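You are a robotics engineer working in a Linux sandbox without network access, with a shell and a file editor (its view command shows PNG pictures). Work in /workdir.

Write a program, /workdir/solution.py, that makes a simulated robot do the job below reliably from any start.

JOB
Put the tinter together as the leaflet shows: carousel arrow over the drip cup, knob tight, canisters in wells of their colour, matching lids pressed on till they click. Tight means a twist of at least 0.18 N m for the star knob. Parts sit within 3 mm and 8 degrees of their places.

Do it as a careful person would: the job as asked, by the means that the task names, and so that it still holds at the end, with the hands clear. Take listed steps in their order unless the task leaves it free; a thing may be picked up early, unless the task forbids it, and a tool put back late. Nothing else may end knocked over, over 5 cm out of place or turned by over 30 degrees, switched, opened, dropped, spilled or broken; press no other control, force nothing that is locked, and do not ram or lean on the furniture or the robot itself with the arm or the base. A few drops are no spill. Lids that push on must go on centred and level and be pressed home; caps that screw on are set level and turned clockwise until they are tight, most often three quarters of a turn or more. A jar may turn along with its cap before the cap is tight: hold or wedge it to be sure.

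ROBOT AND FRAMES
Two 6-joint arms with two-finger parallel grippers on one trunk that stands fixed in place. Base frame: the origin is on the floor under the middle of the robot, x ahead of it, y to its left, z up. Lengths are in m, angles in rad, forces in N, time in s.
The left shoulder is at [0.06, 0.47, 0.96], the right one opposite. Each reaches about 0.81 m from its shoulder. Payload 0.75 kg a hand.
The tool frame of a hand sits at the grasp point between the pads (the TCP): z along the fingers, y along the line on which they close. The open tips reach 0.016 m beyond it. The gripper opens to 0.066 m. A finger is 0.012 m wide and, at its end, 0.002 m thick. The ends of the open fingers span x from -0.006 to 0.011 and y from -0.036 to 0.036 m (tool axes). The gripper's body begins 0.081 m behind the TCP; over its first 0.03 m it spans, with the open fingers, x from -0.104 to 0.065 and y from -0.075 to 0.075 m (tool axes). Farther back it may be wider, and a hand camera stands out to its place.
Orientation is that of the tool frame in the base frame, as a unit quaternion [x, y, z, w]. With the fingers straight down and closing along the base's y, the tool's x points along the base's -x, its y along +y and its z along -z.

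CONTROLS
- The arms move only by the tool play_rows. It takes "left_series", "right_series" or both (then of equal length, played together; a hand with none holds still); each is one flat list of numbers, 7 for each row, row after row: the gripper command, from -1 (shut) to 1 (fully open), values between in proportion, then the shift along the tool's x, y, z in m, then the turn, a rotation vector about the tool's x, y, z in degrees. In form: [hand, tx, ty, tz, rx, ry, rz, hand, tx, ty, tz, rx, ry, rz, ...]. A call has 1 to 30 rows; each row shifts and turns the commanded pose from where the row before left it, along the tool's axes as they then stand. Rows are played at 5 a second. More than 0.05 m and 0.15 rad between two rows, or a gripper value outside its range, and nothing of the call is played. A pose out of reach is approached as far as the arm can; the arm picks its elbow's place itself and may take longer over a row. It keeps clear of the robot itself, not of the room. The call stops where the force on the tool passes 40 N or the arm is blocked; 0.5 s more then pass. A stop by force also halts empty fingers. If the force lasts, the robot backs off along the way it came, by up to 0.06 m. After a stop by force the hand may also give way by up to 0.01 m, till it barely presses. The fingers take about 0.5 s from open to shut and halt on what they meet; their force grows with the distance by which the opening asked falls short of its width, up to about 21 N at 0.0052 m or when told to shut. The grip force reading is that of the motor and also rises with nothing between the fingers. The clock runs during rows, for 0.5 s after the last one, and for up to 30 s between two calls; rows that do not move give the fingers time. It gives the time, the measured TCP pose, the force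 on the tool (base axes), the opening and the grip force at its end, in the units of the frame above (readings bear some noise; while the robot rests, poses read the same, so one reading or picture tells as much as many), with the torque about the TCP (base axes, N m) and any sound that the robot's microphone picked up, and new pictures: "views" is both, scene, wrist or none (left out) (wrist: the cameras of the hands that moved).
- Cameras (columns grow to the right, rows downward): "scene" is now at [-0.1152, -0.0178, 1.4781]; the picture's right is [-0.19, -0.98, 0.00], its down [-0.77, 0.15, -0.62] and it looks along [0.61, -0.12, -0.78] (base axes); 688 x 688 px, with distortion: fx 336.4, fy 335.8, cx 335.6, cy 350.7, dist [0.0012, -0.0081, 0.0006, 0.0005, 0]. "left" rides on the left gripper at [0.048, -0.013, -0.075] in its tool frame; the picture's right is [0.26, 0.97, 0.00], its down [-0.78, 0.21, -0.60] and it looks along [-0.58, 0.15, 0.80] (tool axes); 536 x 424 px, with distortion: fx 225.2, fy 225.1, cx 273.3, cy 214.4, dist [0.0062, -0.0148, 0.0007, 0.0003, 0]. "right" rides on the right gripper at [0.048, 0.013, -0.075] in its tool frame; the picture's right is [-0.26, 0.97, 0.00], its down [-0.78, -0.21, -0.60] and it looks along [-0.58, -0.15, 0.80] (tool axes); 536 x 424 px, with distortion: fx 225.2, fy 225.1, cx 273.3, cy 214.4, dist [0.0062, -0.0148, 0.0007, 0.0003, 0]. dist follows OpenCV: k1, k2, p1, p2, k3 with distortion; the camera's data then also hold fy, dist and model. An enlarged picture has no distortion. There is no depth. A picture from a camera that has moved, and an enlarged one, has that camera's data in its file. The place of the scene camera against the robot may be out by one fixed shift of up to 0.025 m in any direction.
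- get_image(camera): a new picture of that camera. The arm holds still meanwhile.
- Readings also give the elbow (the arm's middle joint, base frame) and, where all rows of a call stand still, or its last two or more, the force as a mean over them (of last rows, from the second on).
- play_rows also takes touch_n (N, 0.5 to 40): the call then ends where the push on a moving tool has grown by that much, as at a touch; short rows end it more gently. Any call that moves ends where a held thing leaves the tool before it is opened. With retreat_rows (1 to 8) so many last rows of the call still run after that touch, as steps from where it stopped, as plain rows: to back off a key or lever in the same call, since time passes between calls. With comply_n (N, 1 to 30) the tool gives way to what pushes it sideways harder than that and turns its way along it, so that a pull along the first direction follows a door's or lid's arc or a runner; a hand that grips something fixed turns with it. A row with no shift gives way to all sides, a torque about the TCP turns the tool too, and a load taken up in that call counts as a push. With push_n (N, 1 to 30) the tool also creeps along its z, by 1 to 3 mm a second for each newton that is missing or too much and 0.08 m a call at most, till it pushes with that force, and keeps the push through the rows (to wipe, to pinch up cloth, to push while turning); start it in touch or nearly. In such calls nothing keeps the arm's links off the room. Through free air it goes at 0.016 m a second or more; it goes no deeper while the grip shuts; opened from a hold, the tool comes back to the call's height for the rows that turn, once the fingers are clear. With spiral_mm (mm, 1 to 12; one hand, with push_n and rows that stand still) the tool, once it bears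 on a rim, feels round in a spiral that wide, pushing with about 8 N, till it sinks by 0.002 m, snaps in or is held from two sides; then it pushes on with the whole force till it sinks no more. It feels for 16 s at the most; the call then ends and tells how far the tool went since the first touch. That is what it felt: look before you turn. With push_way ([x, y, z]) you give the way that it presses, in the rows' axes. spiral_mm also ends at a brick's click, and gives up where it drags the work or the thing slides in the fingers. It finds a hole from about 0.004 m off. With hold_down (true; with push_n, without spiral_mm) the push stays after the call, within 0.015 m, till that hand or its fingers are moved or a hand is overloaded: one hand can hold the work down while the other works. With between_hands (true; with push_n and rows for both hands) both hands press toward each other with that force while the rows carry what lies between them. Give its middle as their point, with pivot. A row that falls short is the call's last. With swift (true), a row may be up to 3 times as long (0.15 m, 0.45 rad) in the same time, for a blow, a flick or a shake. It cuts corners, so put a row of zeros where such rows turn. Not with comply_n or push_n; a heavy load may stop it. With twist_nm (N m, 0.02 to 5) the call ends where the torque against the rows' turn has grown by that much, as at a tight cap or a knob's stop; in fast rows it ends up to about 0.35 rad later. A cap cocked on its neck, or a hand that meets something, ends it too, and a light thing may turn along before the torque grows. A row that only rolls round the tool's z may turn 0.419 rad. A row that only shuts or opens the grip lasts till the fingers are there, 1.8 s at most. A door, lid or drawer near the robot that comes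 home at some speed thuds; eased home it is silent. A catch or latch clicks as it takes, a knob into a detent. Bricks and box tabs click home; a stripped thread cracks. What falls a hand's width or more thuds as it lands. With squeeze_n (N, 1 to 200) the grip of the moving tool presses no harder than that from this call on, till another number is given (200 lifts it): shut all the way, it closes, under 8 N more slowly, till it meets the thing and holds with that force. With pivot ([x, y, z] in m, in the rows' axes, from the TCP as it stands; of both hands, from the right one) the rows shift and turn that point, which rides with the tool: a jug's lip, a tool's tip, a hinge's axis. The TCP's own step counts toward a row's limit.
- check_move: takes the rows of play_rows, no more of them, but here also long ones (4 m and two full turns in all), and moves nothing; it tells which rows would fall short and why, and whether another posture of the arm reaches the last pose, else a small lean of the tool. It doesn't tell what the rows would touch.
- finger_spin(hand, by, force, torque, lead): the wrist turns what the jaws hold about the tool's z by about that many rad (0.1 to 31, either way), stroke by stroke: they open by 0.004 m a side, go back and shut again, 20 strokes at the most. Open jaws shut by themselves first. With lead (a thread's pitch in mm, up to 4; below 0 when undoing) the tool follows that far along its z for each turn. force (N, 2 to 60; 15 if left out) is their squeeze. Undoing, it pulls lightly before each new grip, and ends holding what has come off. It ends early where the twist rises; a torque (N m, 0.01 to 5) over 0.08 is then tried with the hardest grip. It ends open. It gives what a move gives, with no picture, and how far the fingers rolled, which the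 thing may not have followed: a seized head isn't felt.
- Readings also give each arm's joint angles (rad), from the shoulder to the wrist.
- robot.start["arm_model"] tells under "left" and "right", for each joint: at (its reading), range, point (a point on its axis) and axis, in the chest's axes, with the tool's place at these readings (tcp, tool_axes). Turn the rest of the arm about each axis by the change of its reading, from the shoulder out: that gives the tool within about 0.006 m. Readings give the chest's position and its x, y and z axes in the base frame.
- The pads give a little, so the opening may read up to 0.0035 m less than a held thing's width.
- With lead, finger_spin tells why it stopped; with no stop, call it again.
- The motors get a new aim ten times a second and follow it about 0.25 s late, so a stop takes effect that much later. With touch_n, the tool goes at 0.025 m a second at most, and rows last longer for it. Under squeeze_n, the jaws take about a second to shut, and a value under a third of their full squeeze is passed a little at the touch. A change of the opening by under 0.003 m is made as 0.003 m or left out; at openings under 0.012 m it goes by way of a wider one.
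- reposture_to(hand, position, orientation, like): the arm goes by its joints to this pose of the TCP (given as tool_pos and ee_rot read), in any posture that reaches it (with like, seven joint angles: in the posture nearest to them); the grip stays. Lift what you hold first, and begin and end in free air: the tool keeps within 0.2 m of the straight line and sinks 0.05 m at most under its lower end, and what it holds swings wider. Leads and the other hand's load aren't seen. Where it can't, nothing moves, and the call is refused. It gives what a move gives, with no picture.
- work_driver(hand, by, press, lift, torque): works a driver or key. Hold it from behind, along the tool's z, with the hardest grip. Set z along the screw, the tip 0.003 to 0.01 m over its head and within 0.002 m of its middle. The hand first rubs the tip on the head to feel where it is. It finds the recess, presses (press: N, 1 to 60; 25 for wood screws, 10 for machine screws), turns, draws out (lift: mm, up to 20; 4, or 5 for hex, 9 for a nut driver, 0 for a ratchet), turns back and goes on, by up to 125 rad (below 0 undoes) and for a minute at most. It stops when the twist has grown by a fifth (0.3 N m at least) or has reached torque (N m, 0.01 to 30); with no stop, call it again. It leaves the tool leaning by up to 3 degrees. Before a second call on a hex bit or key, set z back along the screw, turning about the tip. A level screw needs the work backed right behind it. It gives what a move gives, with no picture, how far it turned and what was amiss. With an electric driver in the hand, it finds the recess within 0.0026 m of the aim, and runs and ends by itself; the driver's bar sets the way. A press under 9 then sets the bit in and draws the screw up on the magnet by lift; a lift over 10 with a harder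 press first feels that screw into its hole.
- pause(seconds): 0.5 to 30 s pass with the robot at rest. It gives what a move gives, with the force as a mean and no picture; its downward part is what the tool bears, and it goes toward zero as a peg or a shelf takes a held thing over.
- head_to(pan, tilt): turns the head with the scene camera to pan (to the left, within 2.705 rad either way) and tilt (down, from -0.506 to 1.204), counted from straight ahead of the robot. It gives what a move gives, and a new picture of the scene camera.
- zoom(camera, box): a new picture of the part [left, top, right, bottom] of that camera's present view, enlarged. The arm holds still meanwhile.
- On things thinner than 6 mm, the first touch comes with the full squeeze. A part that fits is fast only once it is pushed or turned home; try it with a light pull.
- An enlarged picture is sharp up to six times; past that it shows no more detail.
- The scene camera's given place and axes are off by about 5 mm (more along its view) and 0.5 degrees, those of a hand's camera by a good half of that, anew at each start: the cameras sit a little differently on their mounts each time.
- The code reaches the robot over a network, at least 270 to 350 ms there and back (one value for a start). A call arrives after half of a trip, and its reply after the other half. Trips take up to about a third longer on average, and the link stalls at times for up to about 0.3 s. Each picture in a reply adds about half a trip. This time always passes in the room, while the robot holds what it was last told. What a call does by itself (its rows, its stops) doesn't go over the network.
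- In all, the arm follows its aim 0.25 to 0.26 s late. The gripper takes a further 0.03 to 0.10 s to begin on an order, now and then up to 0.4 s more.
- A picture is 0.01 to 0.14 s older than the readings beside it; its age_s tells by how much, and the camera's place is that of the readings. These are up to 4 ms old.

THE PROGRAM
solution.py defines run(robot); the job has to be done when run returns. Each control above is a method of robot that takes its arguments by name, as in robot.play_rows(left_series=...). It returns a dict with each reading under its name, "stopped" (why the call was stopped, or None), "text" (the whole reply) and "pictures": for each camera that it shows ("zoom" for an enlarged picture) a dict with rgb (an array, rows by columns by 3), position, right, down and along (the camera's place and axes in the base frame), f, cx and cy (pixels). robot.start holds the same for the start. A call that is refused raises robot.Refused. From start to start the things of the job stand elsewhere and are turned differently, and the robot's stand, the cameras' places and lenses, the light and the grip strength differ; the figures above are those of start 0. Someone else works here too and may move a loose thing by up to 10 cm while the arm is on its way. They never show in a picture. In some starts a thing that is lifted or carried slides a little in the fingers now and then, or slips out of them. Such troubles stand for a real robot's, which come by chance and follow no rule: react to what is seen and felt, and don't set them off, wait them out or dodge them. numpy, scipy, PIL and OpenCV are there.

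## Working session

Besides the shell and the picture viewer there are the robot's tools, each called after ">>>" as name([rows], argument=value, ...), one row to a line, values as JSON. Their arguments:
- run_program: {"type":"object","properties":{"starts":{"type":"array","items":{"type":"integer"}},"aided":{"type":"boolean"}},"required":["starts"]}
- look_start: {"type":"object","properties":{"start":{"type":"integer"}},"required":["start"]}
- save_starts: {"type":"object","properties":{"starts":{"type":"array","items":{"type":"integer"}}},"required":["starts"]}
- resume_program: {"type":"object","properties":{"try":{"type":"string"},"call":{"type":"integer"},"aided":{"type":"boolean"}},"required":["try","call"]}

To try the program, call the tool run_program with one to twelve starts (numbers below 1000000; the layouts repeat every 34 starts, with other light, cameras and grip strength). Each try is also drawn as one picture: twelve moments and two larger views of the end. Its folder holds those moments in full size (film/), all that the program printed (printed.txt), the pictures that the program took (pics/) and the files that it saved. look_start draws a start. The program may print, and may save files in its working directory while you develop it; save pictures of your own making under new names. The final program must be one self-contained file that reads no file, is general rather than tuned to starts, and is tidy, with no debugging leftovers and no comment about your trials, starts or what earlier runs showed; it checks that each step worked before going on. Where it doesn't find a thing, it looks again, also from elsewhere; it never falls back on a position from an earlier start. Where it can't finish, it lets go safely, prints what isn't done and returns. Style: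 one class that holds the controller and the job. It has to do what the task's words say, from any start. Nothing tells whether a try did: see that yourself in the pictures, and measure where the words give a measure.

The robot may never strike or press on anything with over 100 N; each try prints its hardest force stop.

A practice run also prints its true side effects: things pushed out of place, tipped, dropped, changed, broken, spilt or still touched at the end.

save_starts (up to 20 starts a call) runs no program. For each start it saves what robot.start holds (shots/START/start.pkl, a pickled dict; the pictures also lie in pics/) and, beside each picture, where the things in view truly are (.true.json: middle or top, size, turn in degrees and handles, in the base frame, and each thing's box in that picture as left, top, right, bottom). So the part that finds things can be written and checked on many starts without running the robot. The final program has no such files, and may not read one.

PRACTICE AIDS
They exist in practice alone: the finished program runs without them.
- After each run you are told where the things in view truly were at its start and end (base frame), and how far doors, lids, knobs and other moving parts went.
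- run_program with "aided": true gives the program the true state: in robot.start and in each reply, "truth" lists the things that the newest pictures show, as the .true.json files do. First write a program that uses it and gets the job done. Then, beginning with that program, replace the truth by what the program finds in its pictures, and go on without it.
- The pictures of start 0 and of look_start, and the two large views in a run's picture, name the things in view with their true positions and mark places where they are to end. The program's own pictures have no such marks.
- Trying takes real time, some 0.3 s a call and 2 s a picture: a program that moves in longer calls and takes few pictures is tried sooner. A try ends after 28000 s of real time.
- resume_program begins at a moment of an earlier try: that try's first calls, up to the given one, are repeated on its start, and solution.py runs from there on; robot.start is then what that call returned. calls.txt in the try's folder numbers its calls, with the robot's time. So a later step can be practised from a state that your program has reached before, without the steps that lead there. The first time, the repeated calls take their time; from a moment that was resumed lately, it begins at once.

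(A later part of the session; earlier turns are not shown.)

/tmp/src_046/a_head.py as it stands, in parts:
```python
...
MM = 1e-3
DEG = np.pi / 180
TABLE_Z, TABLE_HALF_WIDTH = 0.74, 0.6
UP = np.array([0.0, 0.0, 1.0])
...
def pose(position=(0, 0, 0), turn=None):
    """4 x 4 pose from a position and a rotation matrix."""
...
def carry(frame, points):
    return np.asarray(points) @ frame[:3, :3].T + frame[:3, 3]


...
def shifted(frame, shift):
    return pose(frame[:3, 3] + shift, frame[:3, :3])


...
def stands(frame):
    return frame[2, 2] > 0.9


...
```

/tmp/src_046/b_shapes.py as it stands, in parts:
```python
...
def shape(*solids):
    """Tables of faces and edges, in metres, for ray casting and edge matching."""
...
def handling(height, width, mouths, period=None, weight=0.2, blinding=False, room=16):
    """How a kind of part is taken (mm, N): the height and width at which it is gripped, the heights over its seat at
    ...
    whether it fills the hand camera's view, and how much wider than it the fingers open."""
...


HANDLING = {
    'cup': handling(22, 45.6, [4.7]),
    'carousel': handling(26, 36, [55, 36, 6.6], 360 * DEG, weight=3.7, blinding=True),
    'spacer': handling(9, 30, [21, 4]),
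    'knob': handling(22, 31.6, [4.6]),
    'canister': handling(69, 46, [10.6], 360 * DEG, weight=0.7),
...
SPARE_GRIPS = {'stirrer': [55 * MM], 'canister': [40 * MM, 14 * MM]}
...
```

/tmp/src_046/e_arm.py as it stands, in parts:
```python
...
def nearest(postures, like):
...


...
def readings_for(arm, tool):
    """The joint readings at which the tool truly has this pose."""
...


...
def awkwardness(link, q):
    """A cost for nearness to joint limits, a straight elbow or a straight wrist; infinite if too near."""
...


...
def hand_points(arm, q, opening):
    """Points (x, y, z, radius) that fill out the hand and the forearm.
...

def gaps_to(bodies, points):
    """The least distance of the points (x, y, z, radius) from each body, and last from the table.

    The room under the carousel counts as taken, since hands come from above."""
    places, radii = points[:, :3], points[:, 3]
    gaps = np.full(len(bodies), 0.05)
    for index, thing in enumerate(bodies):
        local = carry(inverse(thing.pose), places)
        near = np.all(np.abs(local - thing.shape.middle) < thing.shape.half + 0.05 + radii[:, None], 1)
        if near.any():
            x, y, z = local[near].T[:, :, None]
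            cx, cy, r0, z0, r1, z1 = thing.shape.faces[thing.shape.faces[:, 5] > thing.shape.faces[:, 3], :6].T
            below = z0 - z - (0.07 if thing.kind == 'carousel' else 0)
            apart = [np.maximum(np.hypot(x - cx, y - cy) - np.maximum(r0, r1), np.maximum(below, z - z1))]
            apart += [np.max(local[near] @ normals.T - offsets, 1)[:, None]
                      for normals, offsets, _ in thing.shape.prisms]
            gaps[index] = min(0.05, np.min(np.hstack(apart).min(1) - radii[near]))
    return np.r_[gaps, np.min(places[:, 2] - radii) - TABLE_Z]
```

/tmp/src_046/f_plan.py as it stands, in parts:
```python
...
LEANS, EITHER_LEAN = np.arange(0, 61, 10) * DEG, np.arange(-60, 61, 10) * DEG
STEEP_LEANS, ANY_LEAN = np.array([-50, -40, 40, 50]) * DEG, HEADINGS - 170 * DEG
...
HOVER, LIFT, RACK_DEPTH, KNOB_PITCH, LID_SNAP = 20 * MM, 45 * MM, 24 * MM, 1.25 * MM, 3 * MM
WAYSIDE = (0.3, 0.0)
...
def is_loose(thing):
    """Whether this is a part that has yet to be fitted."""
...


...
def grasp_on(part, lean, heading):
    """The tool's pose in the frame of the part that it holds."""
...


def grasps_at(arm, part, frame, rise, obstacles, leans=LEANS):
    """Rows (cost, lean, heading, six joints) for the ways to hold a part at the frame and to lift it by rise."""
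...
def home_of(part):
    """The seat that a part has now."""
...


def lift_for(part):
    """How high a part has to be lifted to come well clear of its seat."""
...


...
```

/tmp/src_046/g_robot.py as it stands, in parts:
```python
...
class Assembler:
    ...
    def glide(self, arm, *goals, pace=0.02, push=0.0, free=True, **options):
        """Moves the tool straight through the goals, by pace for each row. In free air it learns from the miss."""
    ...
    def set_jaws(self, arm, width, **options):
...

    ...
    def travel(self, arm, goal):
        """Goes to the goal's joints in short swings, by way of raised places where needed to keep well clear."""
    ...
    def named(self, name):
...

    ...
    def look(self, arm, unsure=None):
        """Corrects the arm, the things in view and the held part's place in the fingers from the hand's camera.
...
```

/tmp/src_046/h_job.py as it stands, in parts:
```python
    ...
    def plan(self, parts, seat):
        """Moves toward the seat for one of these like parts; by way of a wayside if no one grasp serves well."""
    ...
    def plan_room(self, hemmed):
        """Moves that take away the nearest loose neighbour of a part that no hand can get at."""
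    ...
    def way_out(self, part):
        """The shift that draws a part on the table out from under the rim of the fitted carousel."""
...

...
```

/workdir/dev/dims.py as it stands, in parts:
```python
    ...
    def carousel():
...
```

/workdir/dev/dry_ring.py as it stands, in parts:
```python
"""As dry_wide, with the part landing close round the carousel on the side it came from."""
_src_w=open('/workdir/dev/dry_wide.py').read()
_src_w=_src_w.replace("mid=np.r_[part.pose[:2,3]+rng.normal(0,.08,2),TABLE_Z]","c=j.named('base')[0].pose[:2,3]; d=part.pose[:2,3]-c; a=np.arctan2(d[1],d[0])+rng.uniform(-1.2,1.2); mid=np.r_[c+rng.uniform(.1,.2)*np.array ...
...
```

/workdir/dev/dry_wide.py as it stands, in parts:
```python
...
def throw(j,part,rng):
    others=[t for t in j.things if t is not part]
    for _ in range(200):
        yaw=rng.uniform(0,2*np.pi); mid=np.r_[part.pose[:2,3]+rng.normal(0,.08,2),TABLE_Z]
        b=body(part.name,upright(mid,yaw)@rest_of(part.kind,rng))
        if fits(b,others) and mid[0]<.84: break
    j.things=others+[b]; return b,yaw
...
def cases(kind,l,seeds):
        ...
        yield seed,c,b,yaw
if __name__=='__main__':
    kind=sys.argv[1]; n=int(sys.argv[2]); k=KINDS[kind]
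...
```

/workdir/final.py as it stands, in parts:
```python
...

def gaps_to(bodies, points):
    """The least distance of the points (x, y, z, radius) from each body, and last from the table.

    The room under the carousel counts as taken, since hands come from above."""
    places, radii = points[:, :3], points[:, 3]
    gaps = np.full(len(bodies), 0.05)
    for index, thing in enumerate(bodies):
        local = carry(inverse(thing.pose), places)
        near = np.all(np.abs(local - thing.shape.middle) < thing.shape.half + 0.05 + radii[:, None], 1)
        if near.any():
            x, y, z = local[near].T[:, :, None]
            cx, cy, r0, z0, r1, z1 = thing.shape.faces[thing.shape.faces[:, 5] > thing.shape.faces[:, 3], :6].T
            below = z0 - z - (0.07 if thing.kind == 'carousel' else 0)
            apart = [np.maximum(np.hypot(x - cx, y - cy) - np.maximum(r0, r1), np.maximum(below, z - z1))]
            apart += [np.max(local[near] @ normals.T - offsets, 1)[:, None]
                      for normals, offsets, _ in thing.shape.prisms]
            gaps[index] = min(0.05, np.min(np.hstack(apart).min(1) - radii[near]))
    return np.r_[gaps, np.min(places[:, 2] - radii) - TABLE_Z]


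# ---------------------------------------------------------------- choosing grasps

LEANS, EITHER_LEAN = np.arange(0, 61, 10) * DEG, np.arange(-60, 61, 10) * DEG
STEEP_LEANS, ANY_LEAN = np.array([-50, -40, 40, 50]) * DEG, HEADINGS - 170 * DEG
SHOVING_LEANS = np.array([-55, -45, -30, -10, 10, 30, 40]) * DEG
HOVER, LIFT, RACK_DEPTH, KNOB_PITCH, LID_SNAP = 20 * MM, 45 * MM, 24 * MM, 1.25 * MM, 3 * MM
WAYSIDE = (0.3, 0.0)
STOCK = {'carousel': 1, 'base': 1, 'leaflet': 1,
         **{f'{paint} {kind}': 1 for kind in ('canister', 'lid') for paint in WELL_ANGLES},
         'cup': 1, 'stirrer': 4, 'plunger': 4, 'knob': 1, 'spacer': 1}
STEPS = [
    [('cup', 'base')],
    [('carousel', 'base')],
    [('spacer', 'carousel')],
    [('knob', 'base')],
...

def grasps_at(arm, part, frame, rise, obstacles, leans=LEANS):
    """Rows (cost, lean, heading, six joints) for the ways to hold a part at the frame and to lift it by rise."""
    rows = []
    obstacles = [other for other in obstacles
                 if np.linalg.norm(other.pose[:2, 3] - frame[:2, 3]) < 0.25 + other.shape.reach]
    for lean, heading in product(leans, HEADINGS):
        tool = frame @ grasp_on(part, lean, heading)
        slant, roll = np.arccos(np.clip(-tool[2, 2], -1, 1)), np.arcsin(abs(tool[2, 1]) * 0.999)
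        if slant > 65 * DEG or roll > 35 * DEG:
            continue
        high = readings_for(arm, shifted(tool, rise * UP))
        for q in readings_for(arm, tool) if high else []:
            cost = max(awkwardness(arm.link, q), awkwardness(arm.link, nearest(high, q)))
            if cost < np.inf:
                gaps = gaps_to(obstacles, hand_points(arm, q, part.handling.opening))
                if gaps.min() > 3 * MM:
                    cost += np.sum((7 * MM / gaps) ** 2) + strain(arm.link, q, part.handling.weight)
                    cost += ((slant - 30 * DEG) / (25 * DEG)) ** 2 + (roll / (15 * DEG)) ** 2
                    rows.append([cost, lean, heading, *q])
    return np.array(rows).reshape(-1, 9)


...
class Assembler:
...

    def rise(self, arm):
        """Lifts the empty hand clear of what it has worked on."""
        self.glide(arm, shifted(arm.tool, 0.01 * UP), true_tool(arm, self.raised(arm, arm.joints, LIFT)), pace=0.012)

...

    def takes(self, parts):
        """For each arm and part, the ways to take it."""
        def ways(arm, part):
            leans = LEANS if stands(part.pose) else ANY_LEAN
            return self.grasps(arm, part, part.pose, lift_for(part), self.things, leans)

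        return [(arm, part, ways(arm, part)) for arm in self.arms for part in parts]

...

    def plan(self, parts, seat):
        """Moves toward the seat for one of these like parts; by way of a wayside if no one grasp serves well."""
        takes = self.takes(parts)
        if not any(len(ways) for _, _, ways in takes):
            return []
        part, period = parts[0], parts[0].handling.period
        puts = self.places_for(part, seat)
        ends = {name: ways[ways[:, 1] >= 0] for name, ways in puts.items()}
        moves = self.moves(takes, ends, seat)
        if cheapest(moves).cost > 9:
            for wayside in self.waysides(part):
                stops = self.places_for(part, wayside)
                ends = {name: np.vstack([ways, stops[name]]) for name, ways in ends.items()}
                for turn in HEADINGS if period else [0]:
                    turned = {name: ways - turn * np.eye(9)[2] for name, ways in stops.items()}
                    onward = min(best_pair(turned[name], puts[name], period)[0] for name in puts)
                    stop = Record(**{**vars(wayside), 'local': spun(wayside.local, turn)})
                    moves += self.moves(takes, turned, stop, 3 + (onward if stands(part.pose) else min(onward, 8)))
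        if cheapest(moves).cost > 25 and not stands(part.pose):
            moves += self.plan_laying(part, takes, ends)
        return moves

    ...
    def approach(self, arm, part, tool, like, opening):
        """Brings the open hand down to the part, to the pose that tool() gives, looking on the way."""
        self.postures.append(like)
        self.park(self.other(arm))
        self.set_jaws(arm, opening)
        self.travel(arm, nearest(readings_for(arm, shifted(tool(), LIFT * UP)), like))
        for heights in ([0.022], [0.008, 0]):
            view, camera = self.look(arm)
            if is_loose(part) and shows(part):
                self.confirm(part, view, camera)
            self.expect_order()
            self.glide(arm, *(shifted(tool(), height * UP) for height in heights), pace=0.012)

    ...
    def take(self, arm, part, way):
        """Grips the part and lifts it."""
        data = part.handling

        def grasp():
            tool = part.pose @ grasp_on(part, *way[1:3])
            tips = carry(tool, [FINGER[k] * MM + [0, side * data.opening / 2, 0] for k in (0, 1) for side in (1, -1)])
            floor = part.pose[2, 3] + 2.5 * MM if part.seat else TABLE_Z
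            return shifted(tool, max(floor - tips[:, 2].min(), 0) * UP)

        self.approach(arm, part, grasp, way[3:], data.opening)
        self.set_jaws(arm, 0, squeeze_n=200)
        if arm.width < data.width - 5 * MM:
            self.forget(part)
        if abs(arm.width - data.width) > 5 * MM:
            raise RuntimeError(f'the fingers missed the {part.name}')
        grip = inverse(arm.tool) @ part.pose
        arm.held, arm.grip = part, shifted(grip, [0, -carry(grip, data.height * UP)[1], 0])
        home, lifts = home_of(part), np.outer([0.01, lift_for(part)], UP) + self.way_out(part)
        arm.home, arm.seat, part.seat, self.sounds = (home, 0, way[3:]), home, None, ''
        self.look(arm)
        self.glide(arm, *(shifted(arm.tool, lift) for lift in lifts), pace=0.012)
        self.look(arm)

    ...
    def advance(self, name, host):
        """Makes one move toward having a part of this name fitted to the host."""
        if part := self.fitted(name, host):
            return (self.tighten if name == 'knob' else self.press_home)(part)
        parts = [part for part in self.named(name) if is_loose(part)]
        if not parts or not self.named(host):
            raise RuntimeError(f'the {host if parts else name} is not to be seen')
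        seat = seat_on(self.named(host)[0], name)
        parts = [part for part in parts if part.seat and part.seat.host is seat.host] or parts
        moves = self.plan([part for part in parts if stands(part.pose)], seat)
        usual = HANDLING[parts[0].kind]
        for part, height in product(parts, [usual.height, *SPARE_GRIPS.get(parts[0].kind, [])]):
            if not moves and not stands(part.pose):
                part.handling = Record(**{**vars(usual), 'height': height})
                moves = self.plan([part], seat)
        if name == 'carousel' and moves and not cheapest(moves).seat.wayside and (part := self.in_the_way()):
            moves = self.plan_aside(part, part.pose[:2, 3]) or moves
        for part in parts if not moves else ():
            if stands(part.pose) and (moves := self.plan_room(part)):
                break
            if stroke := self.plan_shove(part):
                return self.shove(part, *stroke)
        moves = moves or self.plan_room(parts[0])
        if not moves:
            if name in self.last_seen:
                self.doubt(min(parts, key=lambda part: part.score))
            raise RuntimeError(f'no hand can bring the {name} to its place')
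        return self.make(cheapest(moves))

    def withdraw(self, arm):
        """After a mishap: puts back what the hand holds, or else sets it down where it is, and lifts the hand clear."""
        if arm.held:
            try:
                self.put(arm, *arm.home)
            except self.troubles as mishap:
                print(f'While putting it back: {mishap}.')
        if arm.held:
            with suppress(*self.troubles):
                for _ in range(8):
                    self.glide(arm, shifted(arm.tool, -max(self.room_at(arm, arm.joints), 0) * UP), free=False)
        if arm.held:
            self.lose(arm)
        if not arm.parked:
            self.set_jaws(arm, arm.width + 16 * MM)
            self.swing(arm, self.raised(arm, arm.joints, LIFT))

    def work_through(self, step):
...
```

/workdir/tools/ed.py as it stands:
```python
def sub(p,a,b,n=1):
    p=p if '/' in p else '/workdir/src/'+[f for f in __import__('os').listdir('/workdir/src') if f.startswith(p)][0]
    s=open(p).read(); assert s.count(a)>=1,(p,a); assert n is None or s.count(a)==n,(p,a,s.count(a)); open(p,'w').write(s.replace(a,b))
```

```bash
cd /workdir && cat src/d_search.py; sed -n 175,200p src/b_shapes.py
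```

```text
# ---------------------------------------------------------------- finding parts on the table

def panorama(views):
    """One wide view from several enlargements by the same camera."""
    first = views[0]
    camera, corners = first.given, []
    for view in views:
        height, width = view.blind.shape
        ways = rays(view, view.given, [(0, 0), (width, 0), (0, height), (width, height)])
        corners.append(project(first, camera, camera[:3, 3] + ways))
    low, high = np.min(corners, (0, 1)), np.max(corners, (0, 1))
    width, height = (high - low).astype(int)
    whole = Record(rgb=np.zeros((height, width, 3), np.float32), blind=np.ones((height, width), np.uint8),
                   focal=first.focal, centre=first.centre - low, given=camera, slopes={})
    for view, corner in zip(views, corners):
        frame = np.float32([(0, 0), (1, 0), (0, 1), (1, 1)]) * np.float32(view.blind.shape[::-1])
        warp = cv2.getPerspectiveTransform(frame, np.float32(corner - low))
        new = (cv2.warpPerspective(1 - view.blind, warp, (width, height)) > 0) & (whole.blind > 0)
        rgb = cv2.warpPerspective(view.rgb, warp, (width, height))
        if np.any(whole.blind == 0):
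            both = (cv2.warpPerspective(1 - view.blind, warp, (width, height)) > 0) & ~new
            rgb *= whole.rgb[both].mean(0) / rgb[both].mean(0) if both.any() else 1
        whole.rgb[new], whole.blind[new] = rgb[new], 0
    return whole


def table_spots(pitch, ahead=(0.17, 0.86), aside=(-0.78, 0.60)):
    x, y = np.meshgrid(np.arange(*ahead, pitch), np.arange(*aside, pitch))
    return np.c_[x.ravel(), y.ravel(), np.full(x.size, TABLE_Z)]


def tint(rgb):
    """Hue and brightness, on scales where a difference of 1 means another paint."""
    rgb = np.asarray(rgb, np.float32) + 12
    light = rgb.sum(-1, keepdims=True)
    return np.concatenate([rgb / light / 0.1, np.log(light) / 0.75], -1)


def resemblance(seen, expected):
    """0 to 1: how alike two tints are."""
    return 1 / (1 + 0.7 * np.sum((seen - expected) ** 2, -1)) ** 2


def sampled(image, pixels):
    column, row = np.moveaxis(np.clip(pixels + 0.5, 0, np.array(image.shape[1::-1]) - 1).astype(int), -1, 0)
    return image[row, column]


def balance(view, camera):
    """Gives the view its tints, corrected for exposure and colour cast by the colour of the table."""
    rgb = np.where(view.blind[..., None], np.nan, view.rgb)
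    table = np.nanmedian(sampled(rgb, project(view, camera, table_spots(0.01, (0.28, 0.76), (-0.6, 0.5)))), 0)
    view.tints = tint(rgb * (PAINT['table'] / table))


def cleared(view, camera, known):
    """The view with the known things, and all that lies beyond the table, painted over in the table's tint."""
    bare = np.uint8(resemblance(view.tints, tint(PAINT['table'])) > 0.6)
    bare = cv2.morphologyEx(bare, cv2.MORPH_OPEN, np.ones((int(view.focal[0] / 25),) * 2, np.uint8))
    table = cv2.fillConvexPoly(0 * bare, cv2.convexHull(cv2.findNonZero(bare)), 1) if bare.any() else bare
    grid = np.mgrid[1:bare.shape[1]:3, 1:bare.shape[0]:3].T
    owner = cast(known, camera[:3, 3], rays(view, camera, grid.reshape(-1, 2)))[2].reshape(grid.shape[:2])
    vacant = cv2.resize(cv2.erode(np.uint8(owner < 0), None), bare.shape[::-1], interpolation=cv2.INTER_NEAREST)
    free = vacant & table & ~view.blind
    return Record(**{**vars(view), 'tints': np.where(free[..., None], view.tints, tint(PAINT['table']))})


def patch_round(view, camera, thing, count=56):
    """A square grid of pixels that covers the body."""
    middle = carry(thing.pose, thing.shape.middle)
    half = 1.2 * thing.shape.reach * view.focal[0] / carry(inverse(camera), middle)[2]
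    steps = np.linspace(-half, half, count)
    return project(view, camera, middle) + np.stack(np.meshgrid(steps, steps), -1).reshape(-1, 2)


def telling(tints):
    """Which of these tints can be told from the table's."""
    return resemblance(tints, tint(PAINT['table'])) < 0.5


def swatches(view, camera, thing, count=56):
    """Points on a body, the more the more telling its paint, points just round it, and the tints expected there."""
    ways = rays(view, camera, patch_round(view, camera, thing, count))
    depth, colour, owner = cast([thing], camera[:3, 3], ways)
    apart, closest = distance_transform_edt(owner.reshape(count, count) < 0, return_indices=True)
    points = camera[:3, 3] + ways * depth.reshape(count, count)[tuple(closest)].reshape(-1, 1)
    dice, tints = np.random.default_rng(0), tint(colour)
    weights = telling(tints) * (1 - resemblance(tints, tint(PAINT['table']))) ** 2
    inside = dice.choice(len(ways), (24, 3), p=weights / weights.sum(dtype=float))
    chosen = np.c_[inside, dice.choice(np.flatnonzero((apart > 1.5) & (apart < 4)), 24)].ravel()
    return points[chosen], tints[chosen]


def likely_poses(view, camera, name, rest, yaws, spots):
    """Yields poses on the table for a shape that rests like this, first those whose colours best suit the picture.

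    A yaw of None stands for a round shape."""
    eye, scored = camera[:3, 3], []
    bearings = np.arctan2(*(spots - eye)[:, 1::-1].T)
    middle = np.linalg.norm(project(view, camera, spots) - np.array(view.blind.shape[::-1]) / 2, axis=1).argmin()
    for yaw in yaws:
        turns = bearings if yaw is None else np.full(len(spots), yaw)
        stand = upright(spots[middle], turns[middle])
        points, tints = swatches(view, camera, body(name, stand @ rest))
        left = np.arange(len(spots))
        for used in (16, len(points)):
            left = left[:len(spots) // 15 + 200] if used > 16 else left
            x, y, z = carry(inverse(stand), points[:used]).T
            c, s = np.cos(turns[left, None]), np.sin(turns[left, None])
            places = spots[left, None] + np.stack([c * x - s * y, s * x + c * y, z + 0 * c], -1)
            alike = resemblance(sampled(view.tints, project(view, camera, places)), tints[:used])
            shown = np.sum(~np.isnan(alike), 1)
            scores = np.nansum(np.log(0.05 + alike), 1) / np.maximum(shown, 1) - 9 * (shown < 0.35 * used)
            left, scores = left[np.argsort(-scores)], np.sort(scores)[::-1]
        scored.append(np.c_[scores, spots[left], turns[left]])
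    scored = np.vstack(scored)
    while len(scored):
        best = scored[scored[:, 0].argmax()]
        yield upright(best[1:4], best[4]) @ rest
        turned = (np.abs(wrapped(scored[:, 4] - best[4])) > 35 * DEG) & lies(rest)
        scored = scored[turned | (np.linalg.norm(scored[:, 1:4] - best[1:4], axis=1) > 0.022)]


def best_turn(view, camera, known, thing, trust=0):
    """The turn about its own axis at which a body's edges best suit the picture; trust counts in favour of none."""
    scores, period = {}, TURN_PERIOD[thing.kind]
    for turn in wrapped(np.arange(0, period, 4 * DEG), period):
        trial = body(thing.name, spun(thing.pose, turn))
        edges = visible_edges(view, camera, known + [trial], [len(known)], 2.5)
        gaps, likes = match_edges(view, edges, 3)
        scores[turn] = np.sum(likes / (1 + (gaps / 2) ** 2) - 0.2) + trust * (turn == 0)
    return max(scores, key=scores.get)


def best_roll(view, camera, thing):
    """The pose of a lying body, rolled about its own axis to where its colours best suit the picture."""
    pixels = patch_round(view, camera, thing)
    seen, ways = sampled(view.tints, pixels), rays(view, camera, pixels)
    frames = [spun(thing.pose, turn) for turn in np.arange(0, 360, 6) * DEG]
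    return max((frame for frame in frames if frame[2, 0] > -0.42), key=lambda frame: np.nansum(
        np.log(0.05 + resemblance(seen, tint(cast([body(thing.name, frame)], camera[:3, 3], ways)[1])))))


def turned_over(thing):
    return thing.pose @ flipped(2 * thing.shape.half[2] / MM)


def other_side_shows(view, camera, thing):
    """About 0 where the picture shows a body shaded as it stands on the map, and 1 where as if turned over."""
    pixels = patch_round(view, camera, thing, 80)
    sides = [Record(pose=frame, shape=SHAPES[thing.name]) for frame in (thing.pose, turned_over(thing))]
    _, (this, that), owners = zip(*(cast([side], camera[:3, 3], rays(view, camera, pixels)) for side in sides))
    inside = cv2.erode(np.uint8(np.min(owners, 0) == 0).reshape(80, 80), None).ravel() > sampled(view.blind, pixels)
    if inside.sum() < 50:
        return 0.0
    seen, other = ((tone(rgb) - tone(this))[inside] for rgb in (sampled(view.rgb, pixels), that))
    return np.sum(seen * (other - other.mean(0))) / np.sum((other - other.mean(0)) ** 2)


def tumbled(thing):
    """How far a lying part may be from where it was taken to be; it may be propped on something."""
    axis = thing.pose[:3, 2]
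    return spread(2.5, 3, 0.2, 2, 1.5, 4, about_z(np.arctan2(axis[1], axis[0])))


def refitted(view, camera, known, thing):
    """A copy of a standing body, fitted anew as one that may be a little off and turned, or perched on its seat."""
    trial, doubt = body(thing.name, thing.pose), spread(3, 3, 4, 3, 3, 5) if thing.seat else spread(3, 3, 0, 0, 0, 5)
    bodies, index = known + [trial], len(known)
    edges = visible_edges(view, camera, bodies, [index])
    trial.pose = nudged(trial.pose, rough_step(view, camera, edges, trial.pose[:3, 3], doubt))
    for reaches in ((7, 4), (4, 2, 2)):
        if trial.kind in TURN_PERIOD:
            trial.pose = spun(trial.pose, best_turn(view, camera, known, trial))
        fit([view], camera, FIXED, bodies, {index: doubt}, reaches)
    return trial


def colour_support(view, camera, bodies, index):
    """How well the picture shows the body's colours where they differ from the table's."""
    pixels = patch_round(view, camera, bodies[index], 40)
    _, colour, owner = cast(bodies, camera[:3, 3], rays(view, camera, pixels))
    seen = sampled(view.tints, pixels)
    own = (owner == index) & telling(tint(colour)) & ~np.isnan(seen[:, 0])
    return resemblance(seen[own], tint(colour[own])).sum() / max(own.sum(), 5)


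def cover(view, camera, thing):
    """The share that a body covers of what isn't table in the picture round it."""
    pixels = patch_round(view, camera, thing)
    strange = telling(sampled(view.tints, pixels))
    return np.sum(cast([thing], camera[:3, 3], rays(view, camera, pixels))[2][strange] == 0) / max(strange.sum(), 1)


def in_view(view, camera, spots):
    return spots[np.all(np.abs(project(view, camera, spots) / view.blind.shape[::-1] - 0.5) < 0.5, 1)]


def score(view, camera, bodies, index):
    thing = bodies[index]
    return thing.support * min(thing.seen / 17, 1) * colour_support(view, camera, bodies, index)


def search_fallen(view, camera, known, name, count):
    """Fallen bodies of this name that the view may show beside the known ones, with scores."""
    kind, found = name.split()[-1], []
    view, spots = cleared(view, camera, known), in_view(view, camera, table_spots(0.003))
    strange = cv2.blur(np.float32(telling(view.tints)), (int(view.focal[0] / 50),) * 2)
    spots = spots[sampled(strange, project(view, camera, spots + 0.018 * UP)) > 0.2]
    for rest in FALLEN.get(kind, []) if len(spots) else []:
        frames = likely_poses(view, camera, name, rest, HEADINGS[::2] if lies(rest) else [None], spots)
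        for frame in islice(frames, 3 * count + 5):
            thing = body(name, frame)
            bodies, index = known + [thing], len(known)
            doubt = tumbled(thing) if lies(rest) else spread(3, 3, 0, 0, 0, 5)
            edges = visible_edges(view, camera, bodies, [index], 3)
            thing.pose = nudged(frame, rough_step(view, camera, edges, frame[:3, 3], 1.5 * doubt))
            fit([view], camera, FIXED, bodies, {index: doubt}, (4, 2))
            if kind in TURN_PERIOD and thing.support > 0.25 and not (kind == 'canister' and lies(rest)):
                thing.pose = best_roll(view, camera, thing)
                fit([view], camera, FIXED, bodies, {index: doubt}, (3, 2))
            if (plain := score(view, camera, bodies, index)) > 0.14:
                thing.score = plain * cover(view, camera, thing)
                found.append(thing)
    return found


def search(view, camera, known, name, count):
    """Standing bodies of this name that the view may show beside the known ones, with scores."""
    kind, large = name.split()[-1], SHAPES[name].reach > 0.08
    pitch = 0.007 if large else 0.003
    spots = table_spots(pitch, (0.6, 0.86), (-0.25, 0.35)) if kind == 'leaflet' else table_spots(pitch)
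    spots, rest = in_view(view, camera, spots), pose(UP * 6 * MM * (kind == 'plunger'))
    yaws = {'leaflet': range(-20, 21, 5), 'base': range(-40, 41, 10), 'carousel': range(0, 360, 20)}.get(kind)
    found, doubt = [], spread(12, 12, 0, 0, 0, 6) if large else spread(3, 3, 0, 0, 0, 5)
    frames = likely_poses(view, camera, name, rest, [None] if yaws is None else np.array(yaws) * DEG, spots)
    free = (frame for frame in frames if not any(clash(body(name, frame), other) for other in known))
    for frame in islice(free, 2 * count + 3):
        thing = body(name, frame)
        bodies, index = known + [thing], len(known)
        if large:
            edges = visible_edges(view, camera, bodies, [index], 3)
            thing.pose = nudged(frame, rough_step(view, camera, edges, frame[:3, 3], doubt))
        fit([view], camera, FIXED, bodies, {index: doubt}, (6, 3, 2))
        if yaws is None and kind in TURN_PERIOD and thing.support > 0.3:
            thing.pose = spun(thing.pose, best_turn(view, camera, known, thing))
            fit([view], camera, FIXED, bodies, {index: doubt}, (3, 2))
        thing.score = score(view, camera, bodies, index)
        found.append(thing)
    return [thing for thing in found if thing.score > (0.05 if large else 0.15)]


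def best_apart(found, known, count):
    """The likeliest of the bodies that were found, so far as they clash with nothing."""
    chosen = []
    for thing in sorted(found, key=lambda other: -other.score):
        if len(chosen) < count and not any(clash(thing, other) for other in known + chosen):
            chosen.append(thing)
    return chosen


def clash(one, other):
    """Whether the middle of one body lies within the other's bounds, or nearly."""
    lies_beside = lies(one.pose) and stands(other.pose) and one.name != other.name
    if lies_beside or (one.kind, other.kind) == ('plunger', 'rack'):
        return False
    gaps = carry(inverse(other.pose) @ one.pose, one.shape.middle * UP) - other.shape.middle
    depth = one.shape.half[2] if stands(one.pose) and stands(other.pose) else 0.008
    return np.all(np.abs(gaps) < other.shape.half * [0.7, 0.7, 1] + [0.008, 0.008, depth])
    return pose(height * MM * UP, about_y(np.pi))


FALLEN = {
    'cup': [lying(22.8, 16), flipped(32)],
    'spacer': [lying(15, 4.5)],
    'knob': [lying(12.3, 14, 8), flipped(27.4)],
    'canister': [lying(23, 37, roll=68.5), lying(23, 37, roll=-68.5), flipped(73.8)],
    'stirrer': [lying(19.8, 54, -8.2, 50), lying(19.4, 54, 1.5, 50)],
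    'lid': [lying(24, 8), flipped(16)],
    'plunger': [lying(6.4, 53, 1.9)]}
```

```bash
cd /workdir && for d in 033_start119 033_start120 035_start210 038_start232 038_start233 040_start6 041_start2 042_start10 042_start11 043_start238 043_start240 044_start261; do echo "== $d"; grep -A60 "MISHAP.*slipped" runs/$d/trace.txt | grep -E "MISHAP|  seek" | cut -c1-150 | head -7; done
```

```text
== 033_start119
188 t276 MISHAP the green canister slipped out of the fingers
194 t280   seek green canister
194 t280   seek yellow canister (np.float64(0.6), [0.345, -0.062, 0.74], np.float64(1.0))
237 t347 MISHAP the blue canister slipped out of the fingers
243 t351   seek green canister (np.float64(0.28), [0.325, -0.126, 0.763], np.float64(0.0))
243 t351   seek blue canister (np.float64(0.36), [0.309, -0.471, 0.763], np.float64(-0.0)) (np.float64(0.36), [0.309, -0.471, 0.763], np.float64(-0.0)
270 t394 MISHAP no hand can bring the part to its place
== 033_start120
188 t266 MISHAP the green canister slipped out of the fingers
195 t273   seek green canister (np.float64(0.07), [0.546, -0.126, 0.763], np.float64(0.0))
238 t336 MISHAP the blue canister slipped out of the fingers
244 t340   seek blue canister (np.float64(0.44), [0.336, -0.442, 0.763], np.float64(0.0)) (np.float64(0.17), [0.373, -0.516, 0.763], np.float64(0.0))
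284 t399 MISHAP the stirrer slipped out of the fingers
291 t405   seek stirrer (np.float64(0.44), [0.661, -0.181, 0.74], np.float64(1.0))
354 t501 MISHAP the stirrer slipped out of the fingers
== 035_start210
287 t402 MISHAP the stirrer slipped out of the fingers
293 t407   seek stirrer (np.float64(0.27), [0.656, -0.461, 0.759], np.float64(-0.1)) (np.float64(0.16), [0.653, -0.461, 0.759], np.float64(0.0)) (np.f
305 t427 MISHAP the stirrer slipped out of the fingers
311 t432   seek stirrer (np.float64(0.14), [0.582, -0.298, 0.76], np.float64(0.1))
354 t497 MISHAP the stirrer slipped out of the fingers
360 t502   seek stirrer (np.float64(0.14), [0.587, -0.168, 0.759], np.float64(-0.1)) (np.float64(0.14), [0.588, -0.167, 0.76], np.float64(-0.2))
394 t569 MISHAP the stirrer is not where it was
== 038_start232
337 t587 MISHAP the green canister slipped out of the fingers
345 t595   seek green canister (np.float64(0.44), [0.664, -0.47, 0.763], np.float64(0.0)) (np.float64(0.34), [0.662, -0.469, 0.763], np.float64(0.1))
345 t595   seek stirrer (np.float64(0.46), [0.624, -0.334, 0.76], np.float64(-0.1)) (np.float64(0.4), [0.639, -0.302, 0.74], np.float64(1.0)) (np.floa
390 t659 MISHAP the blue canister slipped out of the fingers
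396 t663   seek blue canister (np.float64(0.28), [0.324, -0.473, 0.763], np.float64(0.0))
== 038_start233
329 t606 MISHAP the green canister slipped out of the fingers
335 t611   seek green canister (np.float64(0.36), [0.278, -0.036, 0.763], np.float64(0.0))
== 040_start6
120 t194 MISHAP the yellow lid slipped out of the fingers
127 t200   seek yellow canister
127 t200   seek yellow lid (np.float64(0.27), [0.381, -0.084, 0.74], np.float64(1.0)) (np.float64(0.24), [0.39, -0.086, 0.764], np.float64(0.0)) (np.f
130 t209   seek yellow canister
133 t214   seek yellow canister
137 t222   seek yellow canister
143 t233   seek yellow canister
== 041_start2
73 t112 MISHAP the blue lid slipped out of the fingers
79 t116   seek blue lid (np.float64(0.53), [0.351, -0.593, 0.74], np.float64(1.0))
400 t680 MISHAP the blue canister slipped out of the fingers
406 t684   seek blue canister (np.float64(0.17), [0.476, -0.272, 0.763], np.float64(0.0))
406 t684   seek yellow canister (np.float64(0.55), [0.369, -0.229, 0.74], np.float64(1.0))
475 t803 MISHAP the blue canister slipped out of the fingers
484 t813   seek blue canister (np.float64(0.27), [0.243, -0.054, 0.763], np.float64(-0.0))
== 042_start10
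342 t525 MISHAP the yellow canister slipped out of the fingers
350 t534   seek yellow canister (np.float64(0.22), [0.397, -0.087, 0.763], np.float64(0.0))
392 t613 MISHAP the green canister was dropped
== 042_start11
440 t684 MISHAP the blue canister slipped out of the fingers
448 t694   seek blue canister (np.float64(0.51), [0.271, -0.52, 0.74], np.float64(1.0))
448 t694   seek yellow canister
451 t703   seek yellow canister (np.float64(0.18), [0.254, -0.191, 0.763], np.float64(-0.0)) (np.float64(0.16), [0.253, -0.19, 0.763], np.float64(0.0)
451 t703 MISHAP no hand can bring the yellow canister to its place
457 t728   seek yellow canister
== 043_start238
102 t163 MISHAP the carousel slipped out of the fingers
109 t170   seek carousel (np.float64(0.47), [0.321, 0.104, 0.74], np.float64(1.0)) (np.float64(0.47), [0.321, 0.104, 0.74], np.float64(1.0)) (np.float
178 t279 MISHAP the spacer slipped out of the fingers
184 t284   seek spacer (np.float64(0.33), [0.398, 0.175, 0.74], np.float64(1.0)) (np.float64(0.2), [0.388, 0.171, 0.755], np.float64(-0.0)) (np.float6
== 043_start240
114 t203 MISHAP the stirrer slipped out of the fingers
121 t210   seek stirrer (np.float64(0.37), [0.344, -0.064, 0.76], np.float64(-0.2)) (np.float64(0.29), [0.344, -0.064, 0.759], np.float64(-0.0)) (np.f
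== 044_start261
54 t98 MISHAP the blue lid slipped out of the fingers
62 t106   seek blue lid (np.float64(0.75), [0.508, -0.127, 0.74], np.float64(1.0))
```

```bash
cd /workdir; cat dev/solution_dev.py; cat dev/cfg.json
```

```text
exec(open('/workdir/dev/harness.py').read())
def run(robot): (run_tests if "tests" in open("/workdir/dev/cfg.json").read() else run_steps)(robot)
{"until":20}
```

```bash
cd /workdir && cat > dev/t_ring2.py <<'E'
import sys
_a=__name__; __name__='x'
_s=open('/workdir/dev/dry_wide.py').read().replace("mid=np.r_[part.pose[:2,3]+rng.normal(0,.08,2),TABLE_Z]","c=j.named('base')[0].pose[:2,3]; d=part.pose[:2,3]-c; a=np.arctan2(d[1],d[0])+rng.uniform(-1.2,1.2); mid=np.r_[c+rng.uniform(.08,.17)*np.array([np.cos(a),np.sin(a)]),TABLE_Z]").replace("if __name__=='__main__':","if False:")
exec(_s); __name__=_a
import inspect
src=open('/workdir/src/e_arm.py').read(); src=src[src.index('def gaps_to'):].replace('def gaps_to(bodies, points)','def gaps2(bodies, points, skirt)').replace('0.07 if','skirt if'); exec(src)
def best(c,b,heights,room=16,fine=1):
    out=np.full(2,-1.)
    for h in heights:
        b.handling=Record(**{**vars(HANDLING[b.kind]),'height':h})
        for arm in c.arms:
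            if np.linalg.norm(b.pose[:2,3]-arm.link.shoulder[:2])>.78: continue
            for lean,heading in product(LEANS if stands(b.pose) else ANY_LEAN,np.arange(0,360,10/fine)*DEG):
                tool=b.pose@grasp_on(b,lean,heading)
                if -tool[2,2]<np.cos(65*DEG) or abs(tool[2,1])>np.sin(35*DEG): continue
                for q in readings_for(arm,tool):
                    if awkwardness(arm.link,q)<np.inf:
                        P=hand_points(arm,q,b.handling.width+room*MM)
                        near=[t for t in c.things if np.linalg.norm(t.pose[:2,3]-b.pose[:2,3])<.25+t.shape.reach and t is not b and not (is_loose(t) and t.kind!='plunger')]
                        g0=gaps2(near,P,0).min()
                        if g0>out.min(): out=np.maximum(out,[gaps2(near,P,.07).min(),g0])
                        break
    return out*1e3
kind=sys.argv[1]
for l in map(int,sys.argv[3:]):
    for seed,c,b,yaw in cases(kind,l,range(int(sys.argv[2]))):
        mid=carry(b.pose,b.shape.middle); rel=mid[:2]-c.named('base')[0].pose[:2,3]
        hs=[HANDLING[kind].height]+(SPARE_GRIPS.get(kind,[]) if not stands(b.pose) else [])
        a=best(c,b,hs); line='%s %d,%d r%.3f ang%4.0f z%2.0f  now %5.1f under %5.1f'%(kind,l,seed,np.linalg.norm(rel),np.arctan2(rel[1],rel[0])/DEG,b.pose[2,2],*a)
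        if a[0]<3: line+='  narrow+fine %5.1f under %5.1f'%tuple(best(c,b,hs,10,2))
        print(line,flush=True)
E
(timeout 550 python dev/t_ring2.py lid 14 8 3 20 > /tmp/r2_lid.txt 2>&1 &) ; timeout 550 python dev/t_ring2.py stirrer 10 8 3 > /tmp/r2_st.txt 2>&1; timeout 300 python dev/t_ring2.py canister 10 8 3 > /tmp/r2_ca.txt 2>&1; cat /tmp/r2_lid.txt /tmp/r2_st.txt /tmp/r2_ca.txt | grep -c .; cat /tmp/r2_lid.txt /tmp/r2_st.txt /tmp/r2_ca.txt | grep narrow
```

```text
82
lid 8,2 r0.098 ang -74 z-1  now  -9.2 under   4.9  narrow+fine -10.1 under   4.9
lid 8,8 r0.110 ang -68 z-1  now   1.0 under   4.9  narrow+fine   0.3 under   4.9
lid 8,10 r0.085 ang -84 z 1  now -25.0 under   0.7  narrow+fine -24.7 under   0.7
lid 8,13 r0.133 ang -40 z 1  now -13.2 under  -0.3  narrow+fine -10.1 under   0.7
lid 3,0 r0.103 ang -99 z 1  now  -8.2 under  10.6  narrow+fine  -9.1 under  10.6
lid 3,2 r0.130 ang -23 z-1  now -37.7 under -21.0  narrow+fine -37.6 under -12.1
lid 3,3 r0.105 ang -57 z 1  now -23.4 under   0.7  narrow+fine -22.6 under   0.7
lid 3,9 r0.135 ang -33 z-1  now -22.6 under  -0.7  narrow+fine -20.0 under  -0.7
lid 3,12 r0.122 ang -30 z 1  now -36.3 under -11.3  narrow+fine -33.5 under -10.2
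lid 20,2 r0.094 ang -70 z 1  now -25.8 under   0.7  narrow+fine -25.6 under   0.7
lid 20,9 r0.107 ang -68 z 1  now -18.1 under   0.7  narrow+fine -17.6 under   0.7
lid 20,12 r0.106 ang-112 z 1  now  -6.2 under  10.6  narrow+fine  -7.0 under  10.6
stirrer 8,1 r0.102 ang -21 z-0  now -34.4 under  -7.6  narrow+fine -31.6 under  -5.8
stirrer 8,2 r0.138 ang -44 z-0  now  -3.8 under  -2.9  narrow+fine  -2.2 under  -2.2
stirrer 8,4 r0.106 ang -99 z-0  now -18.0 under   1.6  narrow+fine -17.0 under   1.7
stirrer 8,6 r0.118 ang -43 z-0  now   0.4 under   2.3  narrow+fine   2.8 under   3.6
stirrer 8,8 r0.110 ang -95 z-0  now -15.9 under   2.2  narrow+fine -14.0 under   4.9
stirrer 8,9 r0.133 ang -58 z-0  now  -0.3 under   1.1  narrow+fine   4.9 under   7.2
stirrer 3,1 r0.098 ang -90 z-0  now  -7.4 under  -0.8  narrow+fine  -5.6 under   0.5
stirrer 3,2 r0.130 ang  13 z-0  now -1000.0 under -1000.0  narrow+fine -1000.0 under -1000.0
stirrer 3,3 r0.130 ang -12 z-0  now -1000.0 under -1000.0  narrow+fine -1000.0 under -1000.0
stirrer 3,8 r0.149 ang -35 z-0  now -1000.0 under -1000.0  narrow+fine -13.5 under  -0.4
canister 8,1 r0.140 ang -76 z 0  now -13.7 under  -0.9  narrow+fine -11.2 under   0.5
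canister 8,7 r0.117 ang -76 z 0  now  -4.1 under   0.4  narrow+fine  -1.0 under   4.2
canister 8,9 r0.124 ang-122 z 0  now -11.3 under   5.1  narrow+fine  -9.9 under   6.5
canister 3,1 r0.106 ang -95 z 1  now  -5.8 under  -2.1  narrow+fine  -5.8 under  -2.1
canister 3,3 r0.113 ang -83 z 0  now -15.9 under  -0.7  narrow+fine -14.6 under  -0.6
canister 3,9 r0.126 ang -39 z 0  now -11.1 under  -2.1  narrow+fine  -8.8 under  -1.7
```

```bash
cd /workdir && cat > /tmp/e1.py <<'E'
exec(open('/workdir/tools/ed.py').read())
sub('e_', '''def gaps_to(bodies, points):
    """The least distance of the points (x, y, z, radius) from each body, and last from the table.

    The room under the carousel counts as taken, since hands come from above."""''', '''def gaps_to(bodies, points, from_above=True):
    """The least distance of the points (x, y, z, radius) from each body, and last from the table.

    For what comes from above, the room under the carousel counts as taken."""''')
sub('e_', "below = z0 - z - (0.07 if thing.kind == 'carousel' else 0)", "below = z0 - z - (0.07 if from_above and thing.kind == 'carousel' else 0)")
sub('e_', '''    return np.r_[gaps, np.min(places[:, 2] - radii) - TABLE_Z]
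''', '''    return np.r_[gaps, np.min(places[:, 2] - radii) - TABLE_Z]


def backing(bodies, tool, points):
    """The level shift, back along the fingers, that takes the hand's points out from under the carousel, if any."""
    discs = [thing for thing in bodies if thing.kind == 'carousel' and thing.pose[2, 3] > tool[2, 3]]
    for shift in np.outer(np.arange(0, 0.1, 0.01), -tool[:3, 2] * [1, 1, 0]) if discs else ():
        if gaps_to(discs, points + [*shift, 0])[0] > 5 * MM * shift.any():
            return shift
    return np.zeros(3)


def sliding_gaps(bodies, tool, points):
    """As gaps_to, for a hand that comes down beside the carousel and then slides in under it."""
    shift = np.r_[backing(bodies, tool, points), 0]
    return np.min([gaps_to(bodies, points + share * shift, share == 1) for share in (0, 0.5, 1)], 0)
''')
sub('f_', '''def grasps_at(arm, part, frame, rise, obstacles, leans=LEANS):
    """Rows (cost, lean, heading, six joints) for the ways to hold a part at the frame and to lift it by rise."""''', '''def grasps_at(arm, part, frame, rise, obstacles, leans=LEANS, cramped=False):
    """Rows (cost, lean, heading, six joints) for the ways to hold a part at the frame and to lift it by rise.

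    A cramped hand does without its margin, and may reach in under the carousel."""''')
sub('f_', '''                gaps = gaps_to(obstacles, hand_points(arm, q, part.handling.opening))
                if gaps.min() > 3 * MM:''', '''                points = hand_points(arm, q, part.handling.opening)
                gaps = sliding_gaps(obstacles, tool, points) + MARGIN if cramped else gaps_to(obstacles, points)
                if gaps.min() > MARGIN:''')
sub('f_', "WAYSIDE = (0.3, 0.0)\n", "MARGIN, WAYSIDE = 3 * MM, (0.3, 0.0)\n")
sub('h_', '''    def takes(self, parts):''', '''    def takes(self, parts, cramped=False):''')
sub('h_', "lift_for(part), self.things, leans)", "lift_for(part), self.things, leans, cramped)")
sub('h_', '''    def plan(self, parts, seat):
        """Moves toward the seat for one of these like parts; by way of a wayside if no one grasp serves well."""
        takes = self.takes(parts)''', '''    def plan(self, parts, seat, cramped=False):
        """Moves toward the seat for a standing one of these like parts, else for a fallen one, by any of its grips."""
        moves = self.plan_with(self.takes([part for part in parts if stands(part.pose)], cramped), seat)
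        usual = HANDLING[parts[0].kind]
        for part, height in product(parts, [usual.height, *SPARE_GRIPS.get(parts[0].kind, [])]):
            if not moves and not stands(part.pose):
                part.handling = Record(**{**vars(usual), 'height': height})
                moves = self.plan_with(self.takes([part], cramped), seat)
        return moves

    def plan_with(self, takes, seat):
        """Moves toward the seat that begin with one of the takes; by way of a wayside if no one grasp serves well."""''')
sub('h_', "        part, period = parts[0], parts[0].handling.period\n", "        part = takes[0][1]\n        period = part.handling.period\n")
sub('h_', '''        moves = self.plan([part for part in parts if stands(part.pose)], seat)
        usual = HANDLING[parts[0].kind]
        for part, height in product(parts, [usual.height, *SPARE_GRIPS.get(parts[0].kind, [])]):
            if not moves and not stands(part.pose):
                part.handling = Record(**{**vars(usual), 'height': height})
                moves = self.plan([part], seat)
        if name''', '''        moves = self.plan(parts, seat)
        if name''')
sub('h_', "moves = moves or self.plan_room(parts[0])\n", "moves = moves or self.plan_room(parts[0]) or self.plan(parts, seat, cramped=True)\n")
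sub('h_', '''        self.travel(arm, nearest(readings_for(arm, shifted(tool(), LIFT * UP)), like))
        for heights in ([0.022], [0.008, 0]):''', '''        aside = backing(self.things, tool(), hand_points(arm, like, opening))
        self.travel(arm, nearest(readings_for(arm, shifted(tool(), aside + LIFT * UP)), like))
        for shifts in ([aside + 0.022 * UP], [aside + 0.008 * UP, np.zeros(3)]):''')
sub('h_', "self.glide(arm, *(shifted(tool(), height * UP) for height in heights), pace=0.012)", "self.glide(arm, *(shifted(tool(), shift) for shift in shifts), pace=0.012)")
sub('h_', '''        home, lifts = home_of(part), np.outer([0.01, lift_for(part)], UP) + self.way_out(part)
        arm.home, arm.seat, part.seat, self.sounds = (home, 0, way[3:]), home, None, ''
        self.look(arm)
''', '''        self.back_out(arm)
        home, lifts = home_of(part), np.outer([0.01, lift_for(part)], UP) + self.way_out(part)
        arm.home, arm.seat, part.seat, self.sounds = (home, 0, way[3:]), home, None, ''
        self.look(arm)
''')
sub('h_', '''            self.set_jaws(arm, arm.width + 16 * MM)
''', '''            self.set_jaws(arm, arm.width + 16 * MM)
            self.back_out(arm)
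''')
sub('g_', '''    def rise(self, arm):''', '''    def back_out(self, arm):
        """Draws the hand out from under the carousel, if it is there."""
        shift = backing(self.things, arm.tool, hand_points(arm, arm.joints, arm.width))
        if shift.any():
            self.glide(arm, shifted(arm.tool, shift + 2 * MM * UP), pace=0.012, free=False)

    def rise(self, arm):''')
E
python /tmp/e1.py && diff -r /tmp/src_046 src | grep -c '^[<>]'; cat tools/lib.py | head -20
```

```text
80
import glob, json, pickle, os, time
from PIL import Image
_src=''.join(open(_f).read() for _f in sorted(glob.glob('/workdir/src/[a-y]_*.py')))
import linecache; linecache.cache['all.py']=(len(_src),None,_src.splitlines(True),'all.py')
exec(compile(_src,'all.py','exec'), globals())
np.set_printoptions(precision=4,suppress=True,linewidth=200)
def load(path):
    p=json.load(open(path+'.json'))
    p={k:(np.array(v) if isinstance(v,list) else v) for k,v in p.items()}
    p['rgb']=np.array(Image.open(path+'.png').convert('RGB'))
    return p
def overlay(view,camera,bodies,sc=2,reach=2):
    im=cv2.resize(np.clip(view.rgb,0,255).astype(np.uint8),None,fx=sc,fy=sc,interpolation=cv2.INTER_CUBIC)
    cs,_=cv2.findContours(cv2.resize(view.blind,None,fx=sc,fy=sc,interpolation=cv2.INTER_NEAREST),cv2.RETR_LIST,cv2.CHAIN_APPROX_SIMPLE)
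    cv2.drawContours(im,cs,-1,(90,90,160),1)
    e=visible_edges(view,camera,bodies,range(len(bodies)))
    if len(e.owner):
        g,l=match_edges(view,e,reach)
        for p,gg,ll in zip(e.pixels,g,l):
            c=(0,255,0) if (abs(gg)<1 and ll>0.25) else ((255,0,255) if ll<=0.25 else (0,255,255))
```

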